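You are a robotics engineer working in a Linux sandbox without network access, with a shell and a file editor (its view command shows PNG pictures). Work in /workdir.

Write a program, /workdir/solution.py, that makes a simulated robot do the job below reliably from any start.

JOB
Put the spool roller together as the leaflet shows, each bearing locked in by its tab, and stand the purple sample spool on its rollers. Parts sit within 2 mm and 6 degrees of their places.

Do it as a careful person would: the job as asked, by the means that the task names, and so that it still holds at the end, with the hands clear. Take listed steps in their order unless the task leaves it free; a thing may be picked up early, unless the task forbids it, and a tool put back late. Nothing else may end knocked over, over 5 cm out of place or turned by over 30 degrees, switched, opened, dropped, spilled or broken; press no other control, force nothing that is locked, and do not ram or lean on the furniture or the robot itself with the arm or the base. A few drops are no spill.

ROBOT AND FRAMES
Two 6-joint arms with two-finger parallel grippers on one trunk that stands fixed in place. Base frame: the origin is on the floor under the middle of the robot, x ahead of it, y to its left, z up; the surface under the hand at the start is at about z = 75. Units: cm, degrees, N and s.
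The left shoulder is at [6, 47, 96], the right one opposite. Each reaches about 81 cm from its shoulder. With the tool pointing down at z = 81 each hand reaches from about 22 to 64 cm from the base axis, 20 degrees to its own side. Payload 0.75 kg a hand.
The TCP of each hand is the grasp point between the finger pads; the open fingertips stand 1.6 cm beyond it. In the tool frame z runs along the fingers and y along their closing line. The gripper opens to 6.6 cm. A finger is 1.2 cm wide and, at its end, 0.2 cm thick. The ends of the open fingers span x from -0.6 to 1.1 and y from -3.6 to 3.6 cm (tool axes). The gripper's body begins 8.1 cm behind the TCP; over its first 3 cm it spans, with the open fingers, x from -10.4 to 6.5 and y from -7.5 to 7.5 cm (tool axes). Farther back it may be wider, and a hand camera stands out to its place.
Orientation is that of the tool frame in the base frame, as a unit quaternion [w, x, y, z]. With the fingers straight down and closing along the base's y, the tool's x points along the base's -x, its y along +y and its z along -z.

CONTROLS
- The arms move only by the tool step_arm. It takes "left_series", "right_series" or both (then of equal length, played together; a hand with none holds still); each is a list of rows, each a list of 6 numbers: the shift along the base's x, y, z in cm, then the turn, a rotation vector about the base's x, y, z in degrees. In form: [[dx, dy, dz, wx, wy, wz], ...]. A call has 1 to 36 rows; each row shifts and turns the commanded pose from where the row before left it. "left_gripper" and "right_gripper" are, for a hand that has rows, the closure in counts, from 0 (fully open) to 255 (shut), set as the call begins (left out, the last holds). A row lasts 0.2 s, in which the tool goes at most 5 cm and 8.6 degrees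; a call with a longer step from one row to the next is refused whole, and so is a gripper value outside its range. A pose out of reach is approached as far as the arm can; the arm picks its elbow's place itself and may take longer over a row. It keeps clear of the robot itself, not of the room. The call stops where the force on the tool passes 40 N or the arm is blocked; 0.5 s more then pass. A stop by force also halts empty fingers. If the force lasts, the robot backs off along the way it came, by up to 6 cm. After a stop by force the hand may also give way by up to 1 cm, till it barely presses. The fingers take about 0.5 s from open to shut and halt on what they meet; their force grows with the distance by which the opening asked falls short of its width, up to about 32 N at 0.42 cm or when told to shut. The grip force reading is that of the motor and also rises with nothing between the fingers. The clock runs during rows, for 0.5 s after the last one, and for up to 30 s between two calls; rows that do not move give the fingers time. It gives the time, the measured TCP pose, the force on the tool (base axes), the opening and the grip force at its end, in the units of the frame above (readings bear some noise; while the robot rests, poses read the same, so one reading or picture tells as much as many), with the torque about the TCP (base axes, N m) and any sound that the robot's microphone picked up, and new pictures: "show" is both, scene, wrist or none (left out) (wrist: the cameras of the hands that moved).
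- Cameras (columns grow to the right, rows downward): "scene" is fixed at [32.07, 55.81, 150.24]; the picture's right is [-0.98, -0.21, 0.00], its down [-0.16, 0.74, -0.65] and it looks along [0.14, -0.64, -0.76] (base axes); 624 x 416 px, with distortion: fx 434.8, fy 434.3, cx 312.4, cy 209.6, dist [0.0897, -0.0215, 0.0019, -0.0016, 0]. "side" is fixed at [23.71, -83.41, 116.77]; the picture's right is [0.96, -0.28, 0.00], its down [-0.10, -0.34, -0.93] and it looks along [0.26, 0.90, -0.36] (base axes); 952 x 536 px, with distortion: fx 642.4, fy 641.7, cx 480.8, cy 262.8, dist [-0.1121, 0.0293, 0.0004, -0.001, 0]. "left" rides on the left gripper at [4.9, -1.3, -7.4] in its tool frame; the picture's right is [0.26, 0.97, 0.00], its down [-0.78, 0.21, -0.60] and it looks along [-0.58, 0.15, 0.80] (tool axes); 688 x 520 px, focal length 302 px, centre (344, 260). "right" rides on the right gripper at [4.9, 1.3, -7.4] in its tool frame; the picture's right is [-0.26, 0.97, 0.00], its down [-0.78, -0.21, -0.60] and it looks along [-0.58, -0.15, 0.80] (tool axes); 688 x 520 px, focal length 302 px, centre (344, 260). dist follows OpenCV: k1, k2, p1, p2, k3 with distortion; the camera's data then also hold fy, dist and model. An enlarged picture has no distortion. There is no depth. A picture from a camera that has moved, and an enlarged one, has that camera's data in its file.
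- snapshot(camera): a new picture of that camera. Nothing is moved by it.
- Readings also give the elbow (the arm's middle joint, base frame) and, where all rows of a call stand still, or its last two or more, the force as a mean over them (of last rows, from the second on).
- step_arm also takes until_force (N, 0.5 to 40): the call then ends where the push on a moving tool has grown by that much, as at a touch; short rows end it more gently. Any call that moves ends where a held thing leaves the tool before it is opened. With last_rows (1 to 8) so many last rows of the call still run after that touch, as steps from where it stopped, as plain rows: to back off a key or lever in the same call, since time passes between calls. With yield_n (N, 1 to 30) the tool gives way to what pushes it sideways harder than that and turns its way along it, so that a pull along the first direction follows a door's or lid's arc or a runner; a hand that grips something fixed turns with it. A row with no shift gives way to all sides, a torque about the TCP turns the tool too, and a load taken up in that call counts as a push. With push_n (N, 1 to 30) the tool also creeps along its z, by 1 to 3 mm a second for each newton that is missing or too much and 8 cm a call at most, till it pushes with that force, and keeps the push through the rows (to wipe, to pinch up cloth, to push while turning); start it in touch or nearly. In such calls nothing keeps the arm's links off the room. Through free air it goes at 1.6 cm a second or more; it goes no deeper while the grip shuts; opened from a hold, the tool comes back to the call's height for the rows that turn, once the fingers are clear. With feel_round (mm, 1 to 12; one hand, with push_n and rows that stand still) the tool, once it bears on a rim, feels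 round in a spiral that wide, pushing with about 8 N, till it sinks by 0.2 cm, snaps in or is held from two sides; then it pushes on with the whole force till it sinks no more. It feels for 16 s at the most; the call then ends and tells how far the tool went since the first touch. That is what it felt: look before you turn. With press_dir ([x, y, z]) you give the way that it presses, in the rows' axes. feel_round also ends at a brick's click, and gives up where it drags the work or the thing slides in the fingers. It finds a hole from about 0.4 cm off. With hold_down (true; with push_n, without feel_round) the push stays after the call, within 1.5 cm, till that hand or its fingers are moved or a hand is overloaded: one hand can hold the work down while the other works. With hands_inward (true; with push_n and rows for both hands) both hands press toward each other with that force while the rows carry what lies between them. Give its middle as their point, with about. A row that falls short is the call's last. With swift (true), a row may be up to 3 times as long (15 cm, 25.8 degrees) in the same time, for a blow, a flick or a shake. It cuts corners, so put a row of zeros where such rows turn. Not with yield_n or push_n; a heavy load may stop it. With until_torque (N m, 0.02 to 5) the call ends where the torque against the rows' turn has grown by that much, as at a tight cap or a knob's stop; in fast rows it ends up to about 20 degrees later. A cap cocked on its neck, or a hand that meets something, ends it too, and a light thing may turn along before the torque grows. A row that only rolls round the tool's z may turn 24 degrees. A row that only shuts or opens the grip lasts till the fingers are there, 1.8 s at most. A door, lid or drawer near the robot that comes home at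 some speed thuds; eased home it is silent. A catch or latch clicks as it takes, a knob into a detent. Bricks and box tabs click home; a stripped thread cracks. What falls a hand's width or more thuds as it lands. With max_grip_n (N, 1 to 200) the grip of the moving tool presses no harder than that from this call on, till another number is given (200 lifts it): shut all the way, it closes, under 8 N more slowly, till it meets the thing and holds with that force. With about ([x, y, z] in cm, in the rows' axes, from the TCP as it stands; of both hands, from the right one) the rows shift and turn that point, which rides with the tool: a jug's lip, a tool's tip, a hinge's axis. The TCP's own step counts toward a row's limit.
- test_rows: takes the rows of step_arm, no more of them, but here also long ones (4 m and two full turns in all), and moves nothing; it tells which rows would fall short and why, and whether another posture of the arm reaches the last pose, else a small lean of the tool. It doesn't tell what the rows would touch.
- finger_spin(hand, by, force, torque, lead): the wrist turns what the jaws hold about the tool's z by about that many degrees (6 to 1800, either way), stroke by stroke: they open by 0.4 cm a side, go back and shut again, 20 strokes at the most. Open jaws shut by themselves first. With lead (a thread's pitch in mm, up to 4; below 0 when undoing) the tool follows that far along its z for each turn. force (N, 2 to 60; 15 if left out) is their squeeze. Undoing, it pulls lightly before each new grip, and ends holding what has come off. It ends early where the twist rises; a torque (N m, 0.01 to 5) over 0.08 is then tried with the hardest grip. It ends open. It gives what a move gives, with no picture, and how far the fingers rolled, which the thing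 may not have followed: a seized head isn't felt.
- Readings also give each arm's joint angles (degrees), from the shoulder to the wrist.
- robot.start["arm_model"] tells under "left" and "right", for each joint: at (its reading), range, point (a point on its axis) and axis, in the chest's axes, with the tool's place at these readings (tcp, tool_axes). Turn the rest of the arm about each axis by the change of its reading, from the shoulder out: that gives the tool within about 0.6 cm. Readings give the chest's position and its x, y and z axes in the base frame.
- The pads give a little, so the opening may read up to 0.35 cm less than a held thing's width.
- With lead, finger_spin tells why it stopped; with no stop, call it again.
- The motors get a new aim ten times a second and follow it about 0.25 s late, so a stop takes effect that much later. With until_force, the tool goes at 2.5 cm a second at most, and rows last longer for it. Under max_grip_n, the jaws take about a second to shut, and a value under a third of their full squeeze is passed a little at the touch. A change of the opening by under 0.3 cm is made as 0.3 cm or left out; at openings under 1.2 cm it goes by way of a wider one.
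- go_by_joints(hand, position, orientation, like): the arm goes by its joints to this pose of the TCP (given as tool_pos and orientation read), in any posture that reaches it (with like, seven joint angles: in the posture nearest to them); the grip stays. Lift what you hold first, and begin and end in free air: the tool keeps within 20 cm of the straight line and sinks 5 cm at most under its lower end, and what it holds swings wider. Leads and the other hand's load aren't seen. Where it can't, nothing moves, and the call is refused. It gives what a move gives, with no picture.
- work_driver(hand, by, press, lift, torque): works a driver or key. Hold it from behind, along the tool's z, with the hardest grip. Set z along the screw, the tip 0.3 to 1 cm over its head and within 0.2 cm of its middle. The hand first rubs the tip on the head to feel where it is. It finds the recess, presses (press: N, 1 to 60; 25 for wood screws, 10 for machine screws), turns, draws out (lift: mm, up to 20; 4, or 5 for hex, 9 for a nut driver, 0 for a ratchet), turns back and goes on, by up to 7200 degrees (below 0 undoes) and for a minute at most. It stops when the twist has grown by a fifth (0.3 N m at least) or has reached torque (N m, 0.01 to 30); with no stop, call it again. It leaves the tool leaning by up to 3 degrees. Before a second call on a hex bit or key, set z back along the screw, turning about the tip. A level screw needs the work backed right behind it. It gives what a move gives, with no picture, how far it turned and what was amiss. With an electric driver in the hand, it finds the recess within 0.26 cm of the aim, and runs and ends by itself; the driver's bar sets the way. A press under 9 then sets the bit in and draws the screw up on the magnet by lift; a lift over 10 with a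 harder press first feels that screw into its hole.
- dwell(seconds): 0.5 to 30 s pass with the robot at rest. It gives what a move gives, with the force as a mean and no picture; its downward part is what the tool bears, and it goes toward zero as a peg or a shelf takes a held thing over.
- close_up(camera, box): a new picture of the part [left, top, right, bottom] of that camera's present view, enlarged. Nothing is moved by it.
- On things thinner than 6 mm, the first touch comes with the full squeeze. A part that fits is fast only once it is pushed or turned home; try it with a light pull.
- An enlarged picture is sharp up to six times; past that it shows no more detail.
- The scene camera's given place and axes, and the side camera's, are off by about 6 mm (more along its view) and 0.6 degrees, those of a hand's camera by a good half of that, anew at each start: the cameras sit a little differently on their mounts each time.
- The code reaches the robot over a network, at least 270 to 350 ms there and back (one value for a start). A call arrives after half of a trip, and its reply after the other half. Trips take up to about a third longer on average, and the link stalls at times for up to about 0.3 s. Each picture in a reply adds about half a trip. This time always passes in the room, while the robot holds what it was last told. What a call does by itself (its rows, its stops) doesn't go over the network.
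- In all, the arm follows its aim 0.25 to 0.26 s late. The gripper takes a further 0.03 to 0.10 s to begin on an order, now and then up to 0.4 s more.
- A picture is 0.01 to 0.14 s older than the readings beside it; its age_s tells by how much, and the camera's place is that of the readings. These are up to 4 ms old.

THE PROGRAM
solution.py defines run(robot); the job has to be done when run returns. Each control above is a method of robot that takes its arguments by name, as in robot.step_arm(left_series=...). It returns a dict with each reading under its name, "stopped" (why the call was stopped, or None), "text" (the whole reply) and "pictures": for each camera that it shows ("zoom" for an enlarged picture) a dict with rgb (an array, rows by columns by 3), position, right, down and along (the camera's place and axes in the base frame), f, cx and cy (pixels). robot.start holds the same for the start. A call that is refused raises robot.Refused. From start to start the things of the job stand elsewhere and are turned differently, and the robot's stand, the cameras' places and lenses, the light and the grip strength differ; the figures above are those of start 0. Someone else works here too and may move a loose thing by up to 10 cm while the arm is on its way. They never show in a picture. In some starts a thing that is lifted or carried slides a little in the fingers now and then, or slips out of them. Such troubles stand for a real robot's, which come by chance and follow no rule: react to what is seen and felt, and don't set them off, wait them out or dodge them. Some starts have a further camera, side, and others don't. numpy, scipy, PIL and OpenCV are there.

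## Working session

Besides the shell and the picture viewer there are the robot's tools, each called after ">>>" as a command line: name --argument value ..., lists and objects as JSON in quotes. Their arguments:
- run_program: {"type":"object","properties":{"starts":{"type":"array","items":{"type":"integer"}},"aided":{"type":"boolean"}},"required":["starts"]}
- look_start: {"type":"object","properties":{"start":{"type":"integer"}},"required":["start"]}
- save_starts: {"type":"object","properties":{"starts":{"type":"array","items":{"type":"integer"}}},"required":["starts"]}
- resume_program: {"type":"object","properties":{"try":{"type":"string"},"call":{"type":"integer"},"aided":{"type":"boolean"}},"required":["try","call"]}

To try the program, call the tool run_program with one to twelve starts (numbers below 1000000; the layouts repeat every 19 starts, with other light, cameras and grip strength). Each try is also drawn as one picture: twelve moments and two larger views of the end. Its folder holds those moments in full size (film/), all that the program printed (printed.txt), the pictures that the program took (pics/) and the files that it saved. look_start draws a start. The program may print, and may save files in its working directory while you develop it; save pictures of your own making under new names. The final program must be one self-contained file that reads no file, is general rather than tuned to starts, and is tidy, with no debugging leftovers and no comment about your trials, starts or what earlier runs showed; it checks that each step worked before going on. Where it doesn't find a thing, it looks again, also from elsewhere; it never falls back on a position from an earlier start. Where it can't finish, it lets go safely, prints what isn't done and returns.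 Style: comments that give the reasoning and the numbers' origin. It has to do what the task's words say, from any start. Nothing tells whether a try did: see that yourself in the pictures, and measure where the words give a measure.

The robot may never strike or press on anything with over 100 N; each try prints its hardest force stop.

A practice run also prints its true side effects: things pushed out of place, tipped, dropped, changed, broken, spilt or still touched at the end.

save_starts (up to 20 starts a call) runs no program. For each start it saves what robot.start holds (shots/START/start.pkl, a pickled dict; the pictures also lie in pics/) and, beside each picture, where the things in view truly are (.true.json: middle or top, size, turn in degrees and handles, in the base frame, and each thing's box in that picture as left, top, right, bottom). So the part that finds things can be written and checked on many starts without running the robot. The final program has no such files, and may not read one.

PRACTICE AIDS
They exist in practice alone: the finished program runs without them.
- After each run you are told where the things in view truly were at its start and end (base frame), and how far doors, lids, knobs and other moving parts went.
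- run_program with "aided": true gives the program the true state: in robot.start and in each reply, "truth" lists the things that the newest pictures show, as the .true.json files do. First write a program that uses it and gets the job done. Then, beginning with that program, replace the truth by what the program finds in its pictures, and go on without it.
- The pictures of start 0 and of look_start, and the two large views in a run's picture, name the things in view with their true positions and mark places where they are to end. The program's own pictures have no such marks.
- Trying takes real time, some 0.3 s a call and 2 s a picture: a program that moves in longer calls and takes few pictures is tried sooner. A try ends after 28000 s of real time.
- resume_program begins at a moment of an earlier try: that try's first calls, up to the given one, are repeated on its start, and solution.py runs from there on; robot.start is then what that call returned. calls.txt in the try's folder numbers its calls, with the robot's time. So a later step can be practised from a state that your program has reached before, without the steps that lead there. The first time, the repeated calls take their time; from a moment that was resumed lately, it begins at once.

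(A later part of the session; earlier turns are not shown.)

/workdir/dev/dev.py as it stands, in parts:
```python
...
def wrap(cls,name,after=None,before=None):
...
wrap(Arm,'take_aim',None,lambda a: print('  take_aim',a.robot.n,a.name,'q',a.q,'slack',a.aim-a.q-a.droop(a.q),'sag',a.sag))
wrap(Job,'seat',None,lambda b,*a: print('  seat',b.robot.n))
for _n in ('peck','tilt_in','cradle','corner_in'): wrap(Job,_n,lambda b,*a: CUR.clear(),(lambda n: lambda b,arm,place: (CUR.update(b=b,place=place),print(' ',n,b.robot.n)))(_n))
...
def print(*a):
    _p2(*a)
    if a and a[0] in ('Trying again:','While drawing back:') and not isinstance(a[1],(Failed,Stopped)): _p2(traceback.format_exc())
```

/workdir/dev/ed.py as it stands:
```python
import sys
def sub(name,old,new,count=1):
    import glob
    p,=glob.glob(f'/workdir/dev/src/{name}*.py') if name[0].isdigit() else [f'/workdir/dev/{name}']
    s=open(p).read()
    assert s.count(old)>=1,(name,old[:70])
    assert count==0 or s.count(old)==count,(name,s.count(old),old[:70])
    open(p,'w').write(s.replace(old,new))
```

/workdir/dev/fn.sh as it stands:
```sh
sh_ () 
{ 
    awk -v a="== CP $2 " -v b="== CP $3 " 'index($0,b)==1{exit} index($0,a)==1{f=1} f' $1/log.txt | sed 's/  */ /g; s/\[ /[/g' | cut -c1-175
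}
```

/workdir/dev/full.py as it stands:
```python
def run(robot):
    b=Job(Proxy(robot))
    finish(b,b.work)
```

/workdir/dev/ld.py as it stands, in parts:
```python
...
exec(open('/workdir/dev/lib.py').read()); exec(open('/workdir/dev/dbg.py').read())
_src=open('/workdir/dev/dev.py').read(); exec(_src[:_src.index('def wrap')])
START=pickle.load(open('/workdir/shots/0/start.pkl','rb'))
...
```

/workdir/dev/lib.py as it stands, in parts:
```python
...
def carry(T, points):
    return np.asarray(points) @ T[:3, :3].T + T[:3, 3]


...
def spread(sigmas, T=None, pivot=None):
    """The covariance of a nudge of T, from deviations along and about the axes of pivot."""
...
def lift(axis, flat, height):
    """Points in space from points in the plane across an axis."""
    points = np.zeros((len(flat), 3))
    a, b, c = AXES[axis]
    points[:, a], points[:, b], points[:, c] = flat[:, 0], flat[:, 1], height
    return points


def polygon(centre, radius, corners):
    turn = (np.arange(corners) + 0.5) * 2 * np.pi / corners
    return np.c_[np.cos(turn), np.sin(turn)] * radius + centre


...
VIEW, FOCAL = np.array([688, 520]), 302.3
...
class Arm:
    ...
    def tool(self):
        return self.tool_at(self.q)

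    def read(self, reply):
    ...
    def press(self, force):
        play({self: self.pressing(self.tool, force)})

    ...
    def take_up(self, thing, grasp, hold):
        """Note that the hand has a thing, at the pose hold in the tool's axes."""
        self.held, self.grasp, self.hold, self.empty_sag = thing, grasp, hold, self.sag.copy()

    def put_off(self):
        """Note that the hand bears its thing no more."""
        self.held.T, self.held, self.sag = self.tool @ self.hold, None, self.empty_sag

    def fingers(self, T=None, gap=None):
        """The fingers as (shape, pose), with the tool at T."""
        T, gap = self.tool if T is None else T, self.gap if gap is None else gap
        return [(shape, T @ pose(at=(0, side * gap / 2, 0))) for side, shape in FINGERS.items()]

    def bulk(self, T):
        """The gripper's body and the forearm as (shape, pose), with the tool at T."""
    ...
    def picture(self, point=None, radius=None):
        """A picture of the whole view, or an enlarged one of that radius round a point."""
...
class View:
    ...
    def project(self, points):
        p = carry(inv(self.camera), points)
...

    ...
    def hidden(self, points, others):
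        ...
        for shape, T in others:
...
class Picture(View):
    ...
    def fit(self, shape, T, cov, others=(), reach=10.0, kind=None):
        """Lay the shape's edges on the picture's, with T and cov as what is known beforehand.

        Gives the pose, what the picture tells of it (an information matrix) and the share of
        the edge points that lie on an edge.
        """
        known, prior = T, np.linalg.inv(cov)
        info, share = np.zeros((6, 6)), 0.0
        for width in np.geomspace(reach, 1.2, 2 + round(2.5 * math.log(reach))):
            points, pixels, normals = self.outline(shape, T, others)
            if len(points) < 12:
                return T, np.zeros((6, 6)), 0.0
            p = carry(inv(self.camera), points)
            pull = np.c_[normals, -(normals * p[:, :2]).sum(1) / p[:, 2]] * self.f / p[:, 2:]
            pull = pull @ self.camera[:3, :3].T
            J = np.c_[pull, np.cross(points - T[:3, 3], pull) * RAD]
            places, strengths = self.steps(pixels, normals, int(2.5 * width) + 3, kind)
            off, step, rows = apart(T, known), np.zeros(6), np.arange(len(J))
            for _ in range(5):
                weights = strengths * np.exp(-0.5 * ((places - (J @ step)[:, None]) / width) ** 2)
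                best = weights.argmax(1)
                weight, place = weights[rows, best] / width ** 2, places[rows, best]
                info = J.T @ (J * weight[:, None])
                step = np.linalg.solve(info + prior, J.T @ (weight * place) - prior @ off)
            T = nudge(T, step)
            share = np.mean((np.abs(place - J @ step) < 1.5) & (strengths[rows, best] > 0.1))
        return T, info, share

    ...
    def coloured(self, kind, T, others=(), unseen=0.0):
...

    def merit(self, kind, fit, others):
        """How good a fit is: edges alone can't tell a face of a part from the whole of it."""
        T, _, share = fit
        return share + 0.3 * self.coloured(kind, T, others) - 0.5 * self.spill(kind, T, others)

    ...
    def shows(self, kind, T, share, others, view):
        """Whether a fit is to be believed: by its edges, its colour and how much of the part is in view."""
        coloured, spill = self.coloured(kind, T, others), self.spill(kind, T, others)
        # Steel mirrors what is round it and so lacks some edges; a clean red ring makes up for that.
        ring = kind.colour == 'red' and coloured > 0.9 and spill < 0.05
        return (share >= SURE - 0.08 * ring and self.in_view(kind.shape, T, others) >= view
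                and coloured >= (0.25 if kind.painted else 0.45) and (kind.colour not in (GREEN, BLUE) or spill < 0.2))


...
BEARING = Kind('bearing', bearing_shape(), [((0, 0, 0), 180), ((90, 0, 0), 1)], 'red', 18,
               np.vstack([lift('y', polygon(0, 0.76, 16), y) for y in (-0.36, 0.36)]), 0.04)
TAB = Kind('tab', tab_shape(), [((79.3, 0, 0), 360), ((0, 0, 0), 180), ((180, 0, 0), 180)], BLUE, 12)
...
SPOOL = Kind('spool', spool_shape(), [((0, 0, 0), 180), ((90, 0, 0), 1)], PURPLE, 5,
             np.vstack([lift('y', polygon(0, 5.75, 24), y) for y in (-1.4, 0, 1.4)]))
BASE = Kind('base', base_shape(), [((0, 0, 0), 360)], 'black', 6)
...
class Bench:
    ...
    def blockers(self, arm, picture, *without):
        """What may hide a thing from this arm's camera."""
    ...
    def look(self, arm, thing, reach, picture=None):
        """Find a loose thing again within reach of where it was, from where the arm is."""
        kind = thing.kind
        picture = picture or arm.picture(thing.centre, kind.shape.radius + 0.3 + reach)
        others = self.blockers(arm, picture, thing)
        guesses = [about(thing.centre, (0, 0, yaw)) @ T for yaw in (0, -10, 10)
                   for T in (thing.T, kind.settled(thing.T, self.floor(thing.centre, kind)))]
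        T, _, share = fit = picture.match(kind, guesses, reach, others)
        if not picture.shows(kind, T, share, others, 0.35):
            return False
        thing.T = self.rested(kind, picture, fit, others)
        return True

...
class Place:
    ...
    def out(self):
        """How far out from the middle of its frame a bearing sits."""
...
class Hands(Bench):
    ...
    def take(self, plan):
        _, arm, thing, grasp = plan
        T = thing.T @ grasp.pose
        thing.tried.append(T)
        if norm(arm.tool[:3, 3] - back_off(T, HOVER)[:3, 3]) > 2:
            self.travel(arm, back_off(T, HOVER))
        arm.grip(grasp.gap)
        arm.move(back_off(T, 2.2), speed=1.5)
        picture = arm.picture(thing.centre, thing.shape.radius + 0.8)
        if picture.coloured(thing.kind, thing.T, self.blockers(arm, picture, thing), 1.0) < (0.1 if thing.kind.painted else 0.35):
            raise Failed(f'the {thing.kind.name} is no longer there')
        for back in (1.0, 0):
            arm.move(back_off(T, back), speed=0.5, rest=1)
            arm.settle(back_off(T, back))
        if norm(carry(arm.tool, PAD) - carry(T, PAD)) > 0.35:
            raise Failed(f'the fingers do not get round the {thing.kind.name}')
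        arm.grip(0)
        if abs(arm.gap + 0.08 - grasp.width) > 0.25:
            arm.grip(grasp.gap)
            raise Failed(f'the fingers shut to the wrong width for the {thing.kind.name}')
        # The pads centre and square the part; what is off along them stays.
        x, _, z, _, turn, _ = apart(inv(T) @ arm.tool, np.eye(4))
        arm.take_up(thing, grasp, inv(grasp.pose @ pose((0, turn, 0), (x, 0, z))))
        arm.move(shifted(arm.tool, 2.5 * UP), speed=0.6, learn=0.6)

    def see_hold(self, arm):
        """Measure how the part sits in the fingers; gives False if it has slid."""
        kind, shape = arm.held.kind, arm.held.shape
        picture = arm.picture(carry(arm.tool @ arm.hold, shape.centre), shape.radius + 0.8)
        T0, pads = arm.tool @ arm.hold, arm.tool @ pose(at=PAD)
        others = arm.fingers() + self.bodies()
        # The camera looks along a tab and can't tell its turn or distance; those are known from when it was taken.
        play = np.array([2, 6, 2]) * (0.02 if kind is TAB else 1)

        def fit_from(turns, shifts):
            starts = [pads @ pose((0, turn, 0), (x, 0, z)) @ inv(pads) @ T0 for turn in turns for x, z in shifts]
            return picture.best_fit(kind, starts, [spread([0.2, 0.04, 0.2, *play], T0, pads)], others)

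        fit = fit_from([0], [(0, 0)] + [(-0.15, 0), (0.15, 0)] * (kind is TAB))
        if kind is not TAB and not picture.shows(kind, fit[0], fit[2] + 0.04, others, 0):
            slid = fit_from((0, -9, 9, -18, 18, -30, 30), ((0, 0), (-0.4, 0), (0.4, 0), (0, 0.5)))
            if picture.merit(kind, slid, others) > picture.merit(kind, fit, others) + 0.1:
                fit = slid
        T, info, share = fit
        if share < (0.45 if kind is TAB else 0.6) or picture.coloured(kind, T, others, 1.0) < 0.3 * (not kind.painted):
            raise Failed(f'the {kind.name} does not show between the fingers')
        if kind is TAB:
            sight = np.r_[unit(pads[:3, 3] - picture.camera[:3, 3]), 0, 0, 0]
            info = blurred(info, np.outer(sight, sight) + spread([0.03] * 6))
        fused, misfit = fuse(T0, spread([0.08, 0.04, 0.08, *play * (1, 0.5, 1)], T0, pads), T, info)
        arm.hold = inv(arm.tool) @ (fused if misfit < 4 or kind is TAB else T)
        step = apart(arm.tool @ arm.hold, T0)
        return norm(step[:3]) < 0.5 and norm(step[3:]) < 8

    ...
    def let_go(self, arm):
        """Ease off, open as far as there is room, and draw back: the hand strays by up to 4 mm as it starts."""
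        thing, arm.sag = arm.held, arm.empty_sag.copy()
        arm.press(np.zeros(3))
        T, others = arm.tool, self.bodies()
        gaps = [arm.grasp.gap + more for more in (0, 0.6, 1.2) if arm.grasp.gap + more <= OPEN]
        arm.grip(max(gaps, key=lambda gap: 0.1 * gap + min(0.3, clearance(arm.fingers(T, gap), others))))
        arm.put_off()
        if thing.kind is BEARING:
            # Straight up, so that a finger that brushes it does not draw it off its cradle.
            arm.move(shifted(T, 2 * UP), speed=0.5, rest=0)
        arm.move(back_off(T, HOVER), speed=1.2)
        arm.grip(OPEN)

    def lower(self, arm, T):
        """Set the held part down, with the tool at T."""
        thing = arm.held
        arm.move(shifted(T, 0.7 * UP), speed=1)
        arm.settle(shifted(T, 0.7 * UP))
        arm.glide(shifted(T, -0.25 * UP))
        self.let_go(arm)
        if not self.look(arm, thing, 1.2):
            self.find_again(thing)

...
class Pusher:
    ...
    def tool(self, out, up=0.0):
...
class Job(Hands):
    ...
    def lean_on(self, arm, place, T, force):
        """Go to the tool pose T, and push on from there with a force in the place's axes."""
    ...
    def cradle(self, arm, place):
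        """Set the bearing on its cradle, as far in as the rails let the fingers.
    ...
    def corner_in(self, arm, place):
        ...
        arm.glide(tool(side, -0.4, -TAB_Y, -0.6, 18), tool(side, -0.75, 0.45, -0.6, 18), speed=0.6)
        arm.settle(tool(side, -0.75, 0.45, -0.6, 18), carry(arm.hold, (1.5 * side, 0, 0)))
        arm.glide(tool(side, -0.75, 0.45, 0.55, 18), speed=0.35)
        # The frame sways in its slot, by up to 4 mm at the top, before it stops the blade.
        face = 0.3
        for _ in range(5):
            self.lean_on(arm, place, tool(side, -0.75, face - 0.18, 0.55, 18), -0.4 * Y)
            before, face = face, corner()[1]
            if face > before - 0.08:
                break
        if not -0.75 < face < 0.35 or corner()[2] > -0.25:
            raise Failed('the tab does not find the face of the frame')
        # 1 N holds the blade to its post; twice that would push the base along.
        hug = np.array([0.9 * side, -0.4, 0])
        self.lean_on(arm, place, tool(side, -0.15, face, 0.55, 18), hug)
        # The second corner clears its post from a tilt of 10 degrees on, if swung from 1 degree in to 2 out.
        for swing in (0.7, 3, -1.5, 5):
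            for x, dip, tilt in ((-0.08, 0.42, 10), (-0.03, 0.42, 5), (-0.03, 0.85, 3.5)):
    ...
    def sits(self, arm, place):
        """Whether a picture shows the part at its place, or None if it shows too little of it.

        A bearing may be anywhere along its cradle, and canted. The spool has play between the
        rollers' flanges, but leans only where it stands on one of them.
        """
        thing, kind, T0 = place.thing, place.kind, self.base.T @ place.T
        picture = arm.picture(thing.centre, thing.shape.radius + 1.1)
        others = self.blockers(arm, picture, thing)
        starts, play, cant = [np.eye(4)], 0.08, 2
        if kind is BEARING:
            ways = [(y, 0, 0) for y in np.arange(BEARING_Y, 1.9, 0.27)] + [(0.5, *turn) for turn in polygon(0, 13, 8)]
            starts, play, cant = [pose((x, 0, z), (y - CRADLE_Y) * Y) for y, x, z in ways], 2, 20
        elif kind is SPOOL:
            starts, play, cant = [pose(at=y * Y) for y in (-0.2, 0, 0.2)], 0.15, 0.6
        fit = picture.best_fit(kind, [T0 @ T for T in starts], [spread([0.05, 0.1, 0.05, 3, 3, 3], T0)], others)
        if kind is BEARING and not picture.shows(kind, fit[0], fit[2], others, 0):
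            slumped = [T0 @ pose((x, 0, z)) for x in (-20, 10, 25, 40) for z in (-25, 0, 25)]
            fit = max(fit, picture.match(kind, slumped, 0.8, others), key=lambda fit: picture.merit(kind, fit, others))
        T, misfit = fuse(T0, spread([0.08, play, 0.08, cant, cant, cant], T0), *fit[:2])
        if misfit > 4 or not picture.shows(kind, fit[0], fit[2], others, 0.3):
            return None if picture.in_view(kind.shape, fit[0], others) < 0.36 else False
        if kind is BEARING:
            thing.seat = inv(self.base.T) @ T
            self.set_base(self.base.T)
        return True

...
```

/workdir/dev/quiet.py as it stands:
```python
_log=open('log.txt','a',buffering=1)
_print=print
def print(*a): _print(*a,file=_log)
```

```bash
cd /workdir/runs; grep -h "recognise.*bearing\|look bearing" 028_*/log.txt | sed 's/.*\(recognise\|look\) \(left \|right \)\?bearing \(\w*\).*\(sp .*\) p[0-9].*/\1 \3 \4/' | awk '$6>=0.55 && $6<0.72' | sort | head -30; . ../dev/fn.sh; sh_ 028_start104 623 660 | cut -c1-140;  sh_ 028_start104 689 728 | cut -c1-140 | tail -22
```

```text
look True sp 0.00 sh 0.70 vw 0.64 col 0.99
recognise no sp 0.00 sh 0.55 vw 0.24 col 0.18
recognise no sp 0.00 sh 0.56 vw 0.30 col 0.00
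recognise no sp 0.00 sh 0.59 vw 0.31 col 0.06
recognise no sp 0.00 sh 0.61 vw 0.24 col 0.78
recognise no sp 0.00 sh 0.66 vw 0.53 col 0.82
recognise no sp 0.00 sh 0.67 vw 0.15 col 1.00
recognise no sp 0.00 sh 0.67 vw 0.56 col 0.81
recognise no sp 0.00 sh 0.68 vw 0.24 col 0.71
recognise no sp 0.00 sh 0.69 vw 0.11 col 0.00
recognise no sp 0.00 sh 0.70 vw 0.19 col 0.80
recognise no sp 0.00 sh 0.70 vw 0.29 col 0.76
recognise no sp 0.00 sh 0.71 vw 0.43 col 0.00
recognise no sp 0.01 sh 0.55 vw 0.31 col 0.04
recognise no sp 0.01 sh 0.56 vw 0.46 col 0.03
recognise no sp 0.02 sh 0.60 vw 0.11 col 1.00
recognise no sp 0.06 sh 0.60 vw 0.33 col 0.08
recognise no sp 0.06 sh 0.64 vw 0.56 col 0.00
recognise no sp 0.19 sh 0.60 vw 0.27 col 0.98
recognise no sp 0.19 sh 0.60 vw 0.43 col 0.95
recognise no sp 0.32 sh 0.67 vw 0.31 col 0.75
recognise no sp 0.38 sh 0.55 vw 0.85 col 0.75
recognise no sp 0.40 sh 0.59 vw 0.84 col 0.73
recognise no sp 0.42 sh 0.61 vw 0.65 col 0.72
recognise no sp 0.42 sh 0.61 vw 0.80 col 0.84
recognise no sp 0.46 sh 0.59 vw 0.90 col 0.31
recognise no sp 0.48 sh 0.56 vw 0.78 col 0.93
recognise no sp 0.49 sh 0.62 vw 0.55 col 0.51
recognise no sp 0.55 sh 0.60 vw 0.87 col 0.76
recognise no sp 0.57 sh 0.57 vw 0.52 col 0.94
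== CP 623 build_in tab t 1311 cpu 137 pics 165
 look tab True [26.5 -25.24 77.19] [0.1 -0.01 0.01 -0.03 0.02 0.04] sp 0.00 sh 0.98 vw 0.94 col 1.00 p122_look_tab
 take 626 right tab cost 1.4 w 2.20 gap 3.10 lean 0 [26.5 -25.24 77.19]
 last look 1.00 p123_lastlook
 took gap 2.09 miss [-0. -0.03 -0.1 -0.1 0. 0. ]
 hold 637 True [0.09 -0.03 0.02 0.01 0.03 -0. ] raw [0.11 -0.05 0.03 0.1 0.15 -0. ] lean 0 sp 0.00 sh 0.85 vw 0.76 col 0.90 p124_hold
 assembly 638 right True [0.03 -0.01 0.01 0.04 -0.23 0.01] z 75.00 whole 0.90 sp 0.00 sh 0.95 vw 0.62 col 0.87 p125_asm
 corner_in 638
 glide 640 [-0.31 -0.84 2.56 -0.12 18.03 0.31] F [-1. 0.2 6.5]
 glide 641 [-0.48 0.35 3.11 0.13 18.12 -0.02] F [1.9 4.1 -1.5]
 glide 645 [-0.6 0.43 1.99 -0.04 17.81 0.28] F [-0.6 0.7 2.1]
 lean 646 [-0.85 0.32 2. 0.37 18.04 -0.04] F [-1.8 -6.9 1. ]
 lean 647 [-0.23 0.18 2.15 -0.34 18.3 -0.21] F [5.2 4.3 -0.9]
 lean 648 [-0.21 0.17 2.08 -0.28 10.62 -0.6 ] F [-0.6 -4.1 0.9]
 lean 649 [-0.18 0.15 2.16 -0.37 5.5 -0.65] F [0.1 -4.6 1.9]
 lean 650 [-0.2 0.07 2.18 -0.33 4.29 -0.63] F [-1.7 -4.5 5.2]
 lean 651 [-0.19 0.3 2.12 -0.03 10.35 -2.87] F [5.4 5.2 -1.3]
 lean 652 [-0.19 0.22 2.15 -0.03 5.49 -2.67] F [-1.5 -3.7 2. ]
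 lean 653 [-0.16 0.11 2.17 -0.4 4.2 -2.58] F [-2. -4.8 6.1]
 lean 654 [-0.17 0.28 2.13 -0.14 10.3 1.68] F [6.2 5.4 -1.7]
 lean 655 [-0.16 0.09 2.15 -0.14 5.43 1.88] F [-1.3 -3.9 1.8]
 lean 656 [-0.17 -0. 2.17 -0.51 4.15 1.97] F [-2.8 -5.4 5.4]
 lean 657 [-0.16 0.37 2.1 -0.36 10.04 -4.74] F [5.2 5.4 -1.5]
 lean 658 [-0.14 0.29 2.15 -0.02 5.48 -4.7 ] F [-1.6 -4.1 0.7]
 lean 659 [-0.16 0.09 2.16 -0.46 4.43 -4.61] F [-3.2 -4.6 5.4]
Trying again: the tab does not go in
 recover 659 [(2.09, array([20.94, 11.61, -4.79, -4.37, 0.48, -2.17]))]
 hold 706 True [0.16 -0.02 0.1 -0. 0. 0. ] raw [0.05 0.01 0.39 -0.01 0. -0. ] lean 0 sp 0.00 sh 0.87 vw 0.75 col 0.80 p132_hold
 assembly 707 left True [0.01 -0.11 -0. 0.4 -0.37 -0.13] z 75.00 whole 0.82 sp 0.00 sh 0.93 vw 0.78 col 0.96 p133_asm
 corner_in 707
 glide 712 [-0.2 -0.86 2.8 -0.39 17.7 0.05] F [5.5 -6.5 3.1]
 glide 713 [-0.66 0.42 3.19 -0.19 18.02 0.38] F [6.4 -7.9 -1.4]
 glide 714 [-0.62 0.44 2.26 -0.43 17.62 -0.09] F [0.9 -1.6 0.9]
 lean 715 [-0.55 0.15 2.25 -0.27 17.95 0.36] F [-5.5 5.2 0. ]
 lean 716 [-0.65 0.07 2.25 -0.12 17.77 -0.05] F [-5.3 5.6 0. ]
 lean 717 [-0.62 -0.07 2.25 -0.36 17.7 -0.05] F [-5.4 5.4 0.1]
 lean 718 [-0.55 -0.18 2.27 -0.29 17.62 -0.04] F [-5. 7. -0.3]
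 lean 719 [-0.54 -0.26 2.23 -0.37 17.7 -0.03] F [-1.6 2.5 0.7]
 lean 720 [0.06 -0.28 2.27 -0.28 17.77 0.34] F [-7.8 5.9 -0.2]
 lean 721 [0.03 -0.08 1.9 -0.04 10.01 -0.27] F [4.9 -6.4 -1.3]
 lean 722 [0.06 0.06 1.79 0.14 5.08 -0.86] F [3.7 -6.2 -1.6]
 lean 723 [0.04 0.04 1.62 -0.2 3.39 -0.61] F [3.3 -5.6 1.4]
 lean 724 [0.08 0.06 1.19 -0.31 -0.05 -0.25] F [5. -5.8 0.7]
 seat 724
 glide 725 [0.07 -0.02 0.99 -0.26 -0.61 -0.43] F [0.4 -0.1 3.2]
 press 726 [-0.12 0.53 0.16 0.15 -0.36 -0.31] F [5.3 -7.1 2.1]
 press 727 [-0.09 0.74 -0.05 -0.36 -0.82 -0.35] F [3.3 -9.3 9.1]
Trying again: the tab is not between its rails
 recover 727 [(2.09, array([17.66, -4.81, -3.04, 1.04, -0.22, -6.22]))]
```

```bash
cd /workdir/runs; python3 - <<'E'
import glob,re
import numpy as np
for f in sorted(glob.glob('028_*/log.txt')):
    L=open(f).read().split('\n'); out=[]
    for i,l in enumerate(L):
        if l.startswith('  corner_in'):
            V=[]; res='ok'
            for k in L[i+1:]:
                if k.startswith('     lean'): V.append([float(x) for x in k.split('[')[1].split(']')[0].split()])
                if k.startswith('Trying'): res='FAIL'; break
                if k.startswith('== CP'): break
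            V=np.array(V); n=(np.abs(V[:,4])>15).sum()
            out.append('%s/%d %s'%(' '.join('%.2f'%v for v in V[:n-1,1]),len(V)-n,res if res!='ok' else ''))
    print(f[9:12],' | '.join(out))
E
```

```text
100 0.08 -0.22 -0.33 -0.33/4  | 0.10 -0.12 -0.23 -0.25/4  | 0.20 -0.13 -0.18/4  | 0.10 -0.10 -0.18 -0.28 -0.34/4 
101 0.18 -0.03 -0.13 -0.21/4  | 0.09 -0.10 -0.24 -0.28/4  | 0.16 -0.01 -0.15 -0.22/4  | 0.15 0.03 0.01/4 
102 0.15 0.00 -0.16 -0.22/4  | -0.04 -0.19 -0.22/4  | 0.12 -0.04 -0.17 -0.25/4  | 0.18 0.13/4 
103 0.12 -0.11 -0.28 -0.33/4  | -0.02 -0.17 -0.21/4  | -0.03 -0.18 -0.21/4  | 0.03 -0.21 -0.33 -0.52 -0.51/4 
104 0.02 -0.24 -0.33 -0.38/4  | 0.32/12 FAIL | -0.03 -0.21 -0.31 -0.39/4  | 0.15 0.07 -0.07 -0.18 -0.26/4 FAIL | 0.08 -0.01 -0.04/4  | 0.09 -0.12 -0.14/4 
105 0.20 0.16/4  | -0.12 -0.23 -0.25/6  | 0.04 -0.12 -0.25 -0.26/4  | 0.05 -0.16 -0.25 -0.27/4 
106 -0.00 -0.13 -0.14/4  | 0.03 -0.15 -0.23/4  | -0.03 -0.21 -0.26/4  | 0.03 -0.19 -0.26/4 
107 0.06 -0.17 -0.24/4  | 0.07 -0.10 -0.13/4  | 0.15 0.09/4  | 0.16 -0.03 -0.09/6 
108 0.04 -0.16 -0.20/4  | 0.06 -0.14 -0.14/4  | 0.01 -0.16 -0.22/4  | 0.15 0.07/4 
109 0.03 -0.15 -0.16/4  | 0.05 -0.13 -0.19/4  | -0.01 -0.18 -0.23/4 
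110 0.05 -0.18 -0.26/4  | 0.11 -0.07 -0.08/4  | 0.14 -0.15 -0.22/4  | 0.24/12 FAIL | 0.23/12 FAIL | 0.10 -0.09 -0.26 -0.28/4 
111 0.07 -0.04 -0.10/4  | 0.06 -0.07 -0.18 -0.20/4  | -0.01 -0.06/4  | 0.16 0.03 -0.05/4 
```

```bash
cd /workdir/dev; cat > /tmp/e1.py <<'E'
from ed import sub
sub('90',"""        for _ in range(5):
            self.lean_on(arm, place, tool(side, -0.75, face - 0.18""","""        for count in range(6):
            self.lean_on(arm, place, tool(side, -0.75, face - 0.18""")
sub('90',"""            if face > before - 0.08:
                break""","""            # Friction in the joints can feel like the face, so a stop well short of it has to be repeated.
            if face > before - 0.08 and (face < 0.1 or count > 1):
                break""")
sub('30',"""        self.held, self.grasp, self.hold, self.empty_sag = thing, grasp, hold, self.sag.copy()

    def put_off(self):
        \"\"\"Note that the hand bears its thing no more.\"\"\"
        self.held.T, self.held, self.sag = self.tool @ self.hold, None, self.empty_sag
""","""        self.held, self.grasp, self.hold, self.empty_sag = thing, grasp, hold, self.sag.copy()

    def unload(self):
        \"\"\"Forget the sag that came from the weight of the held thing; the small parts cause none to speak of.\"\"\"
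        if self.held.kind in (BASE, SPOOL):
            self.sag = self.empty_sag.copy()

    def put_off(self):
        \"\"\"Note that the hand bears its thing no more.\"\"\"
        self.unload()
        self.held.T, self.held = self.tool @ self.hold, None
""")
sub('85',"""        thing, arm.sag = arm.held, arm.empty_sag.copy()
        arm.press(np.zeros(3))
""","""        thing = arm.held
        arm.unload()
        # A bearing is hardly pressed on, and a slip of the hand could pull it off its cradle.
        if thing.kind is not BEARING:
            arm.press(np.zeros(3))
""")
sub('85',"""        if picture.coloured(thing.kind, thing.T, self.blockers(arm, picture, thing), 1.0) < (0.1 if thing.kind.painted else 0.35):
""","""        others = self.blockers(arm, picture, thing)
        if (picture.coloured(thing.kind, thing.T, others, 1.0) < (0.1 if thing.kind.painted else 0.35)
                and picture.fit(thing.shape, thing.T, spread([0.1] * 3 + [1] * 3), others, 5)[2] < 0.8):
""")
sub('40',"""    def merit(self, kind, fit, others):""","""    def steely(self, T, others):
        \"\"\"Whether a bearing at T shows both steel rings: in green they are five times as bright as the seal.\"\"\"
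        face = 0.37 * np.sign(T[:3, 1] @ (self.camera[:3, 3] - T[:3, 3]))
        points = np.vstack([carry(T, lift('y', polygon(0, radius, 32), face)) for radius in (0.5, 0.76, 1.01)])
        x, y = np.clip(self.project(points), 0, VIEW - 1).astype(int).T
        inner, seal, outer = cv2.blur(self.rgb, (3, 3))[y, x, 1].reshape(3, -1) + 8.0
        seen = ~self.hidden(points, others).reshape(3, -1).any(0)
        return seen.any() and np.median((np.minimum(inner, outer) / seal)[seen]) > 2

    def merit(self, kind, fit, others):""")
sub('40',"""        ring = kind.colour == 'red' and coloured > 0.9 and spill < 0.05
""","""        ring = kind is BEARING and coloured > 0.9 and (spill < 0.05 or self.steely(T, others))
""")
sub('90',"""        if kind is BEARING and not picture.shows(kind, fit[0], fit[2], others, 0):
""","""
        def believed(view):
            # In the shade an empty housing is as red as a seal, and has a round edge too.
            return picture.shows(kind, fit[0], fit[2], others, view) and (kind is not BEARING or picture.steely(fit[0], others))

        if kind is BEARING and not believed(0):
""")
sub('90',"if misfit > 4 or not picture.shows(kind, fit[0], fit[2], others, 0.3):","if misfit > 4 or not believed(0.3):")
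sub('85',"""        if share < (0.45 if kind is TAB else 0.6) or""","""        least = 0.45 if kind is TAB or (kind is BEARING and picture.steely(T, others)) else 0.6
        if share < least or""")
E
PYTHONPATH=. python3 /tmp/e1.py
python3 - <<'E'
s=open('/workdir/dev/dev.py').read()
s=s.replace("wrap(Job,'seat',None","wrap(Arm,'grip',lambda a,r,gap: gap==0 and print('  shut %.2f'%a.gap))\nwrap(Job,'seat',None",1)
open('/workdir/dev/dev.py','w').write(s)
E
./build.sh dbg.py quiet.py dev.py full.py; python3 lint.py; timeout 500 python3 tsits.py 028_start110 028_start104 | awk '{print $5,$8}' | sort | uniq -c
```

```text
undefined set()
attrs set()
unused ['run'] []
      9 False False
      1 True False
      1 True None
     28 True True
```

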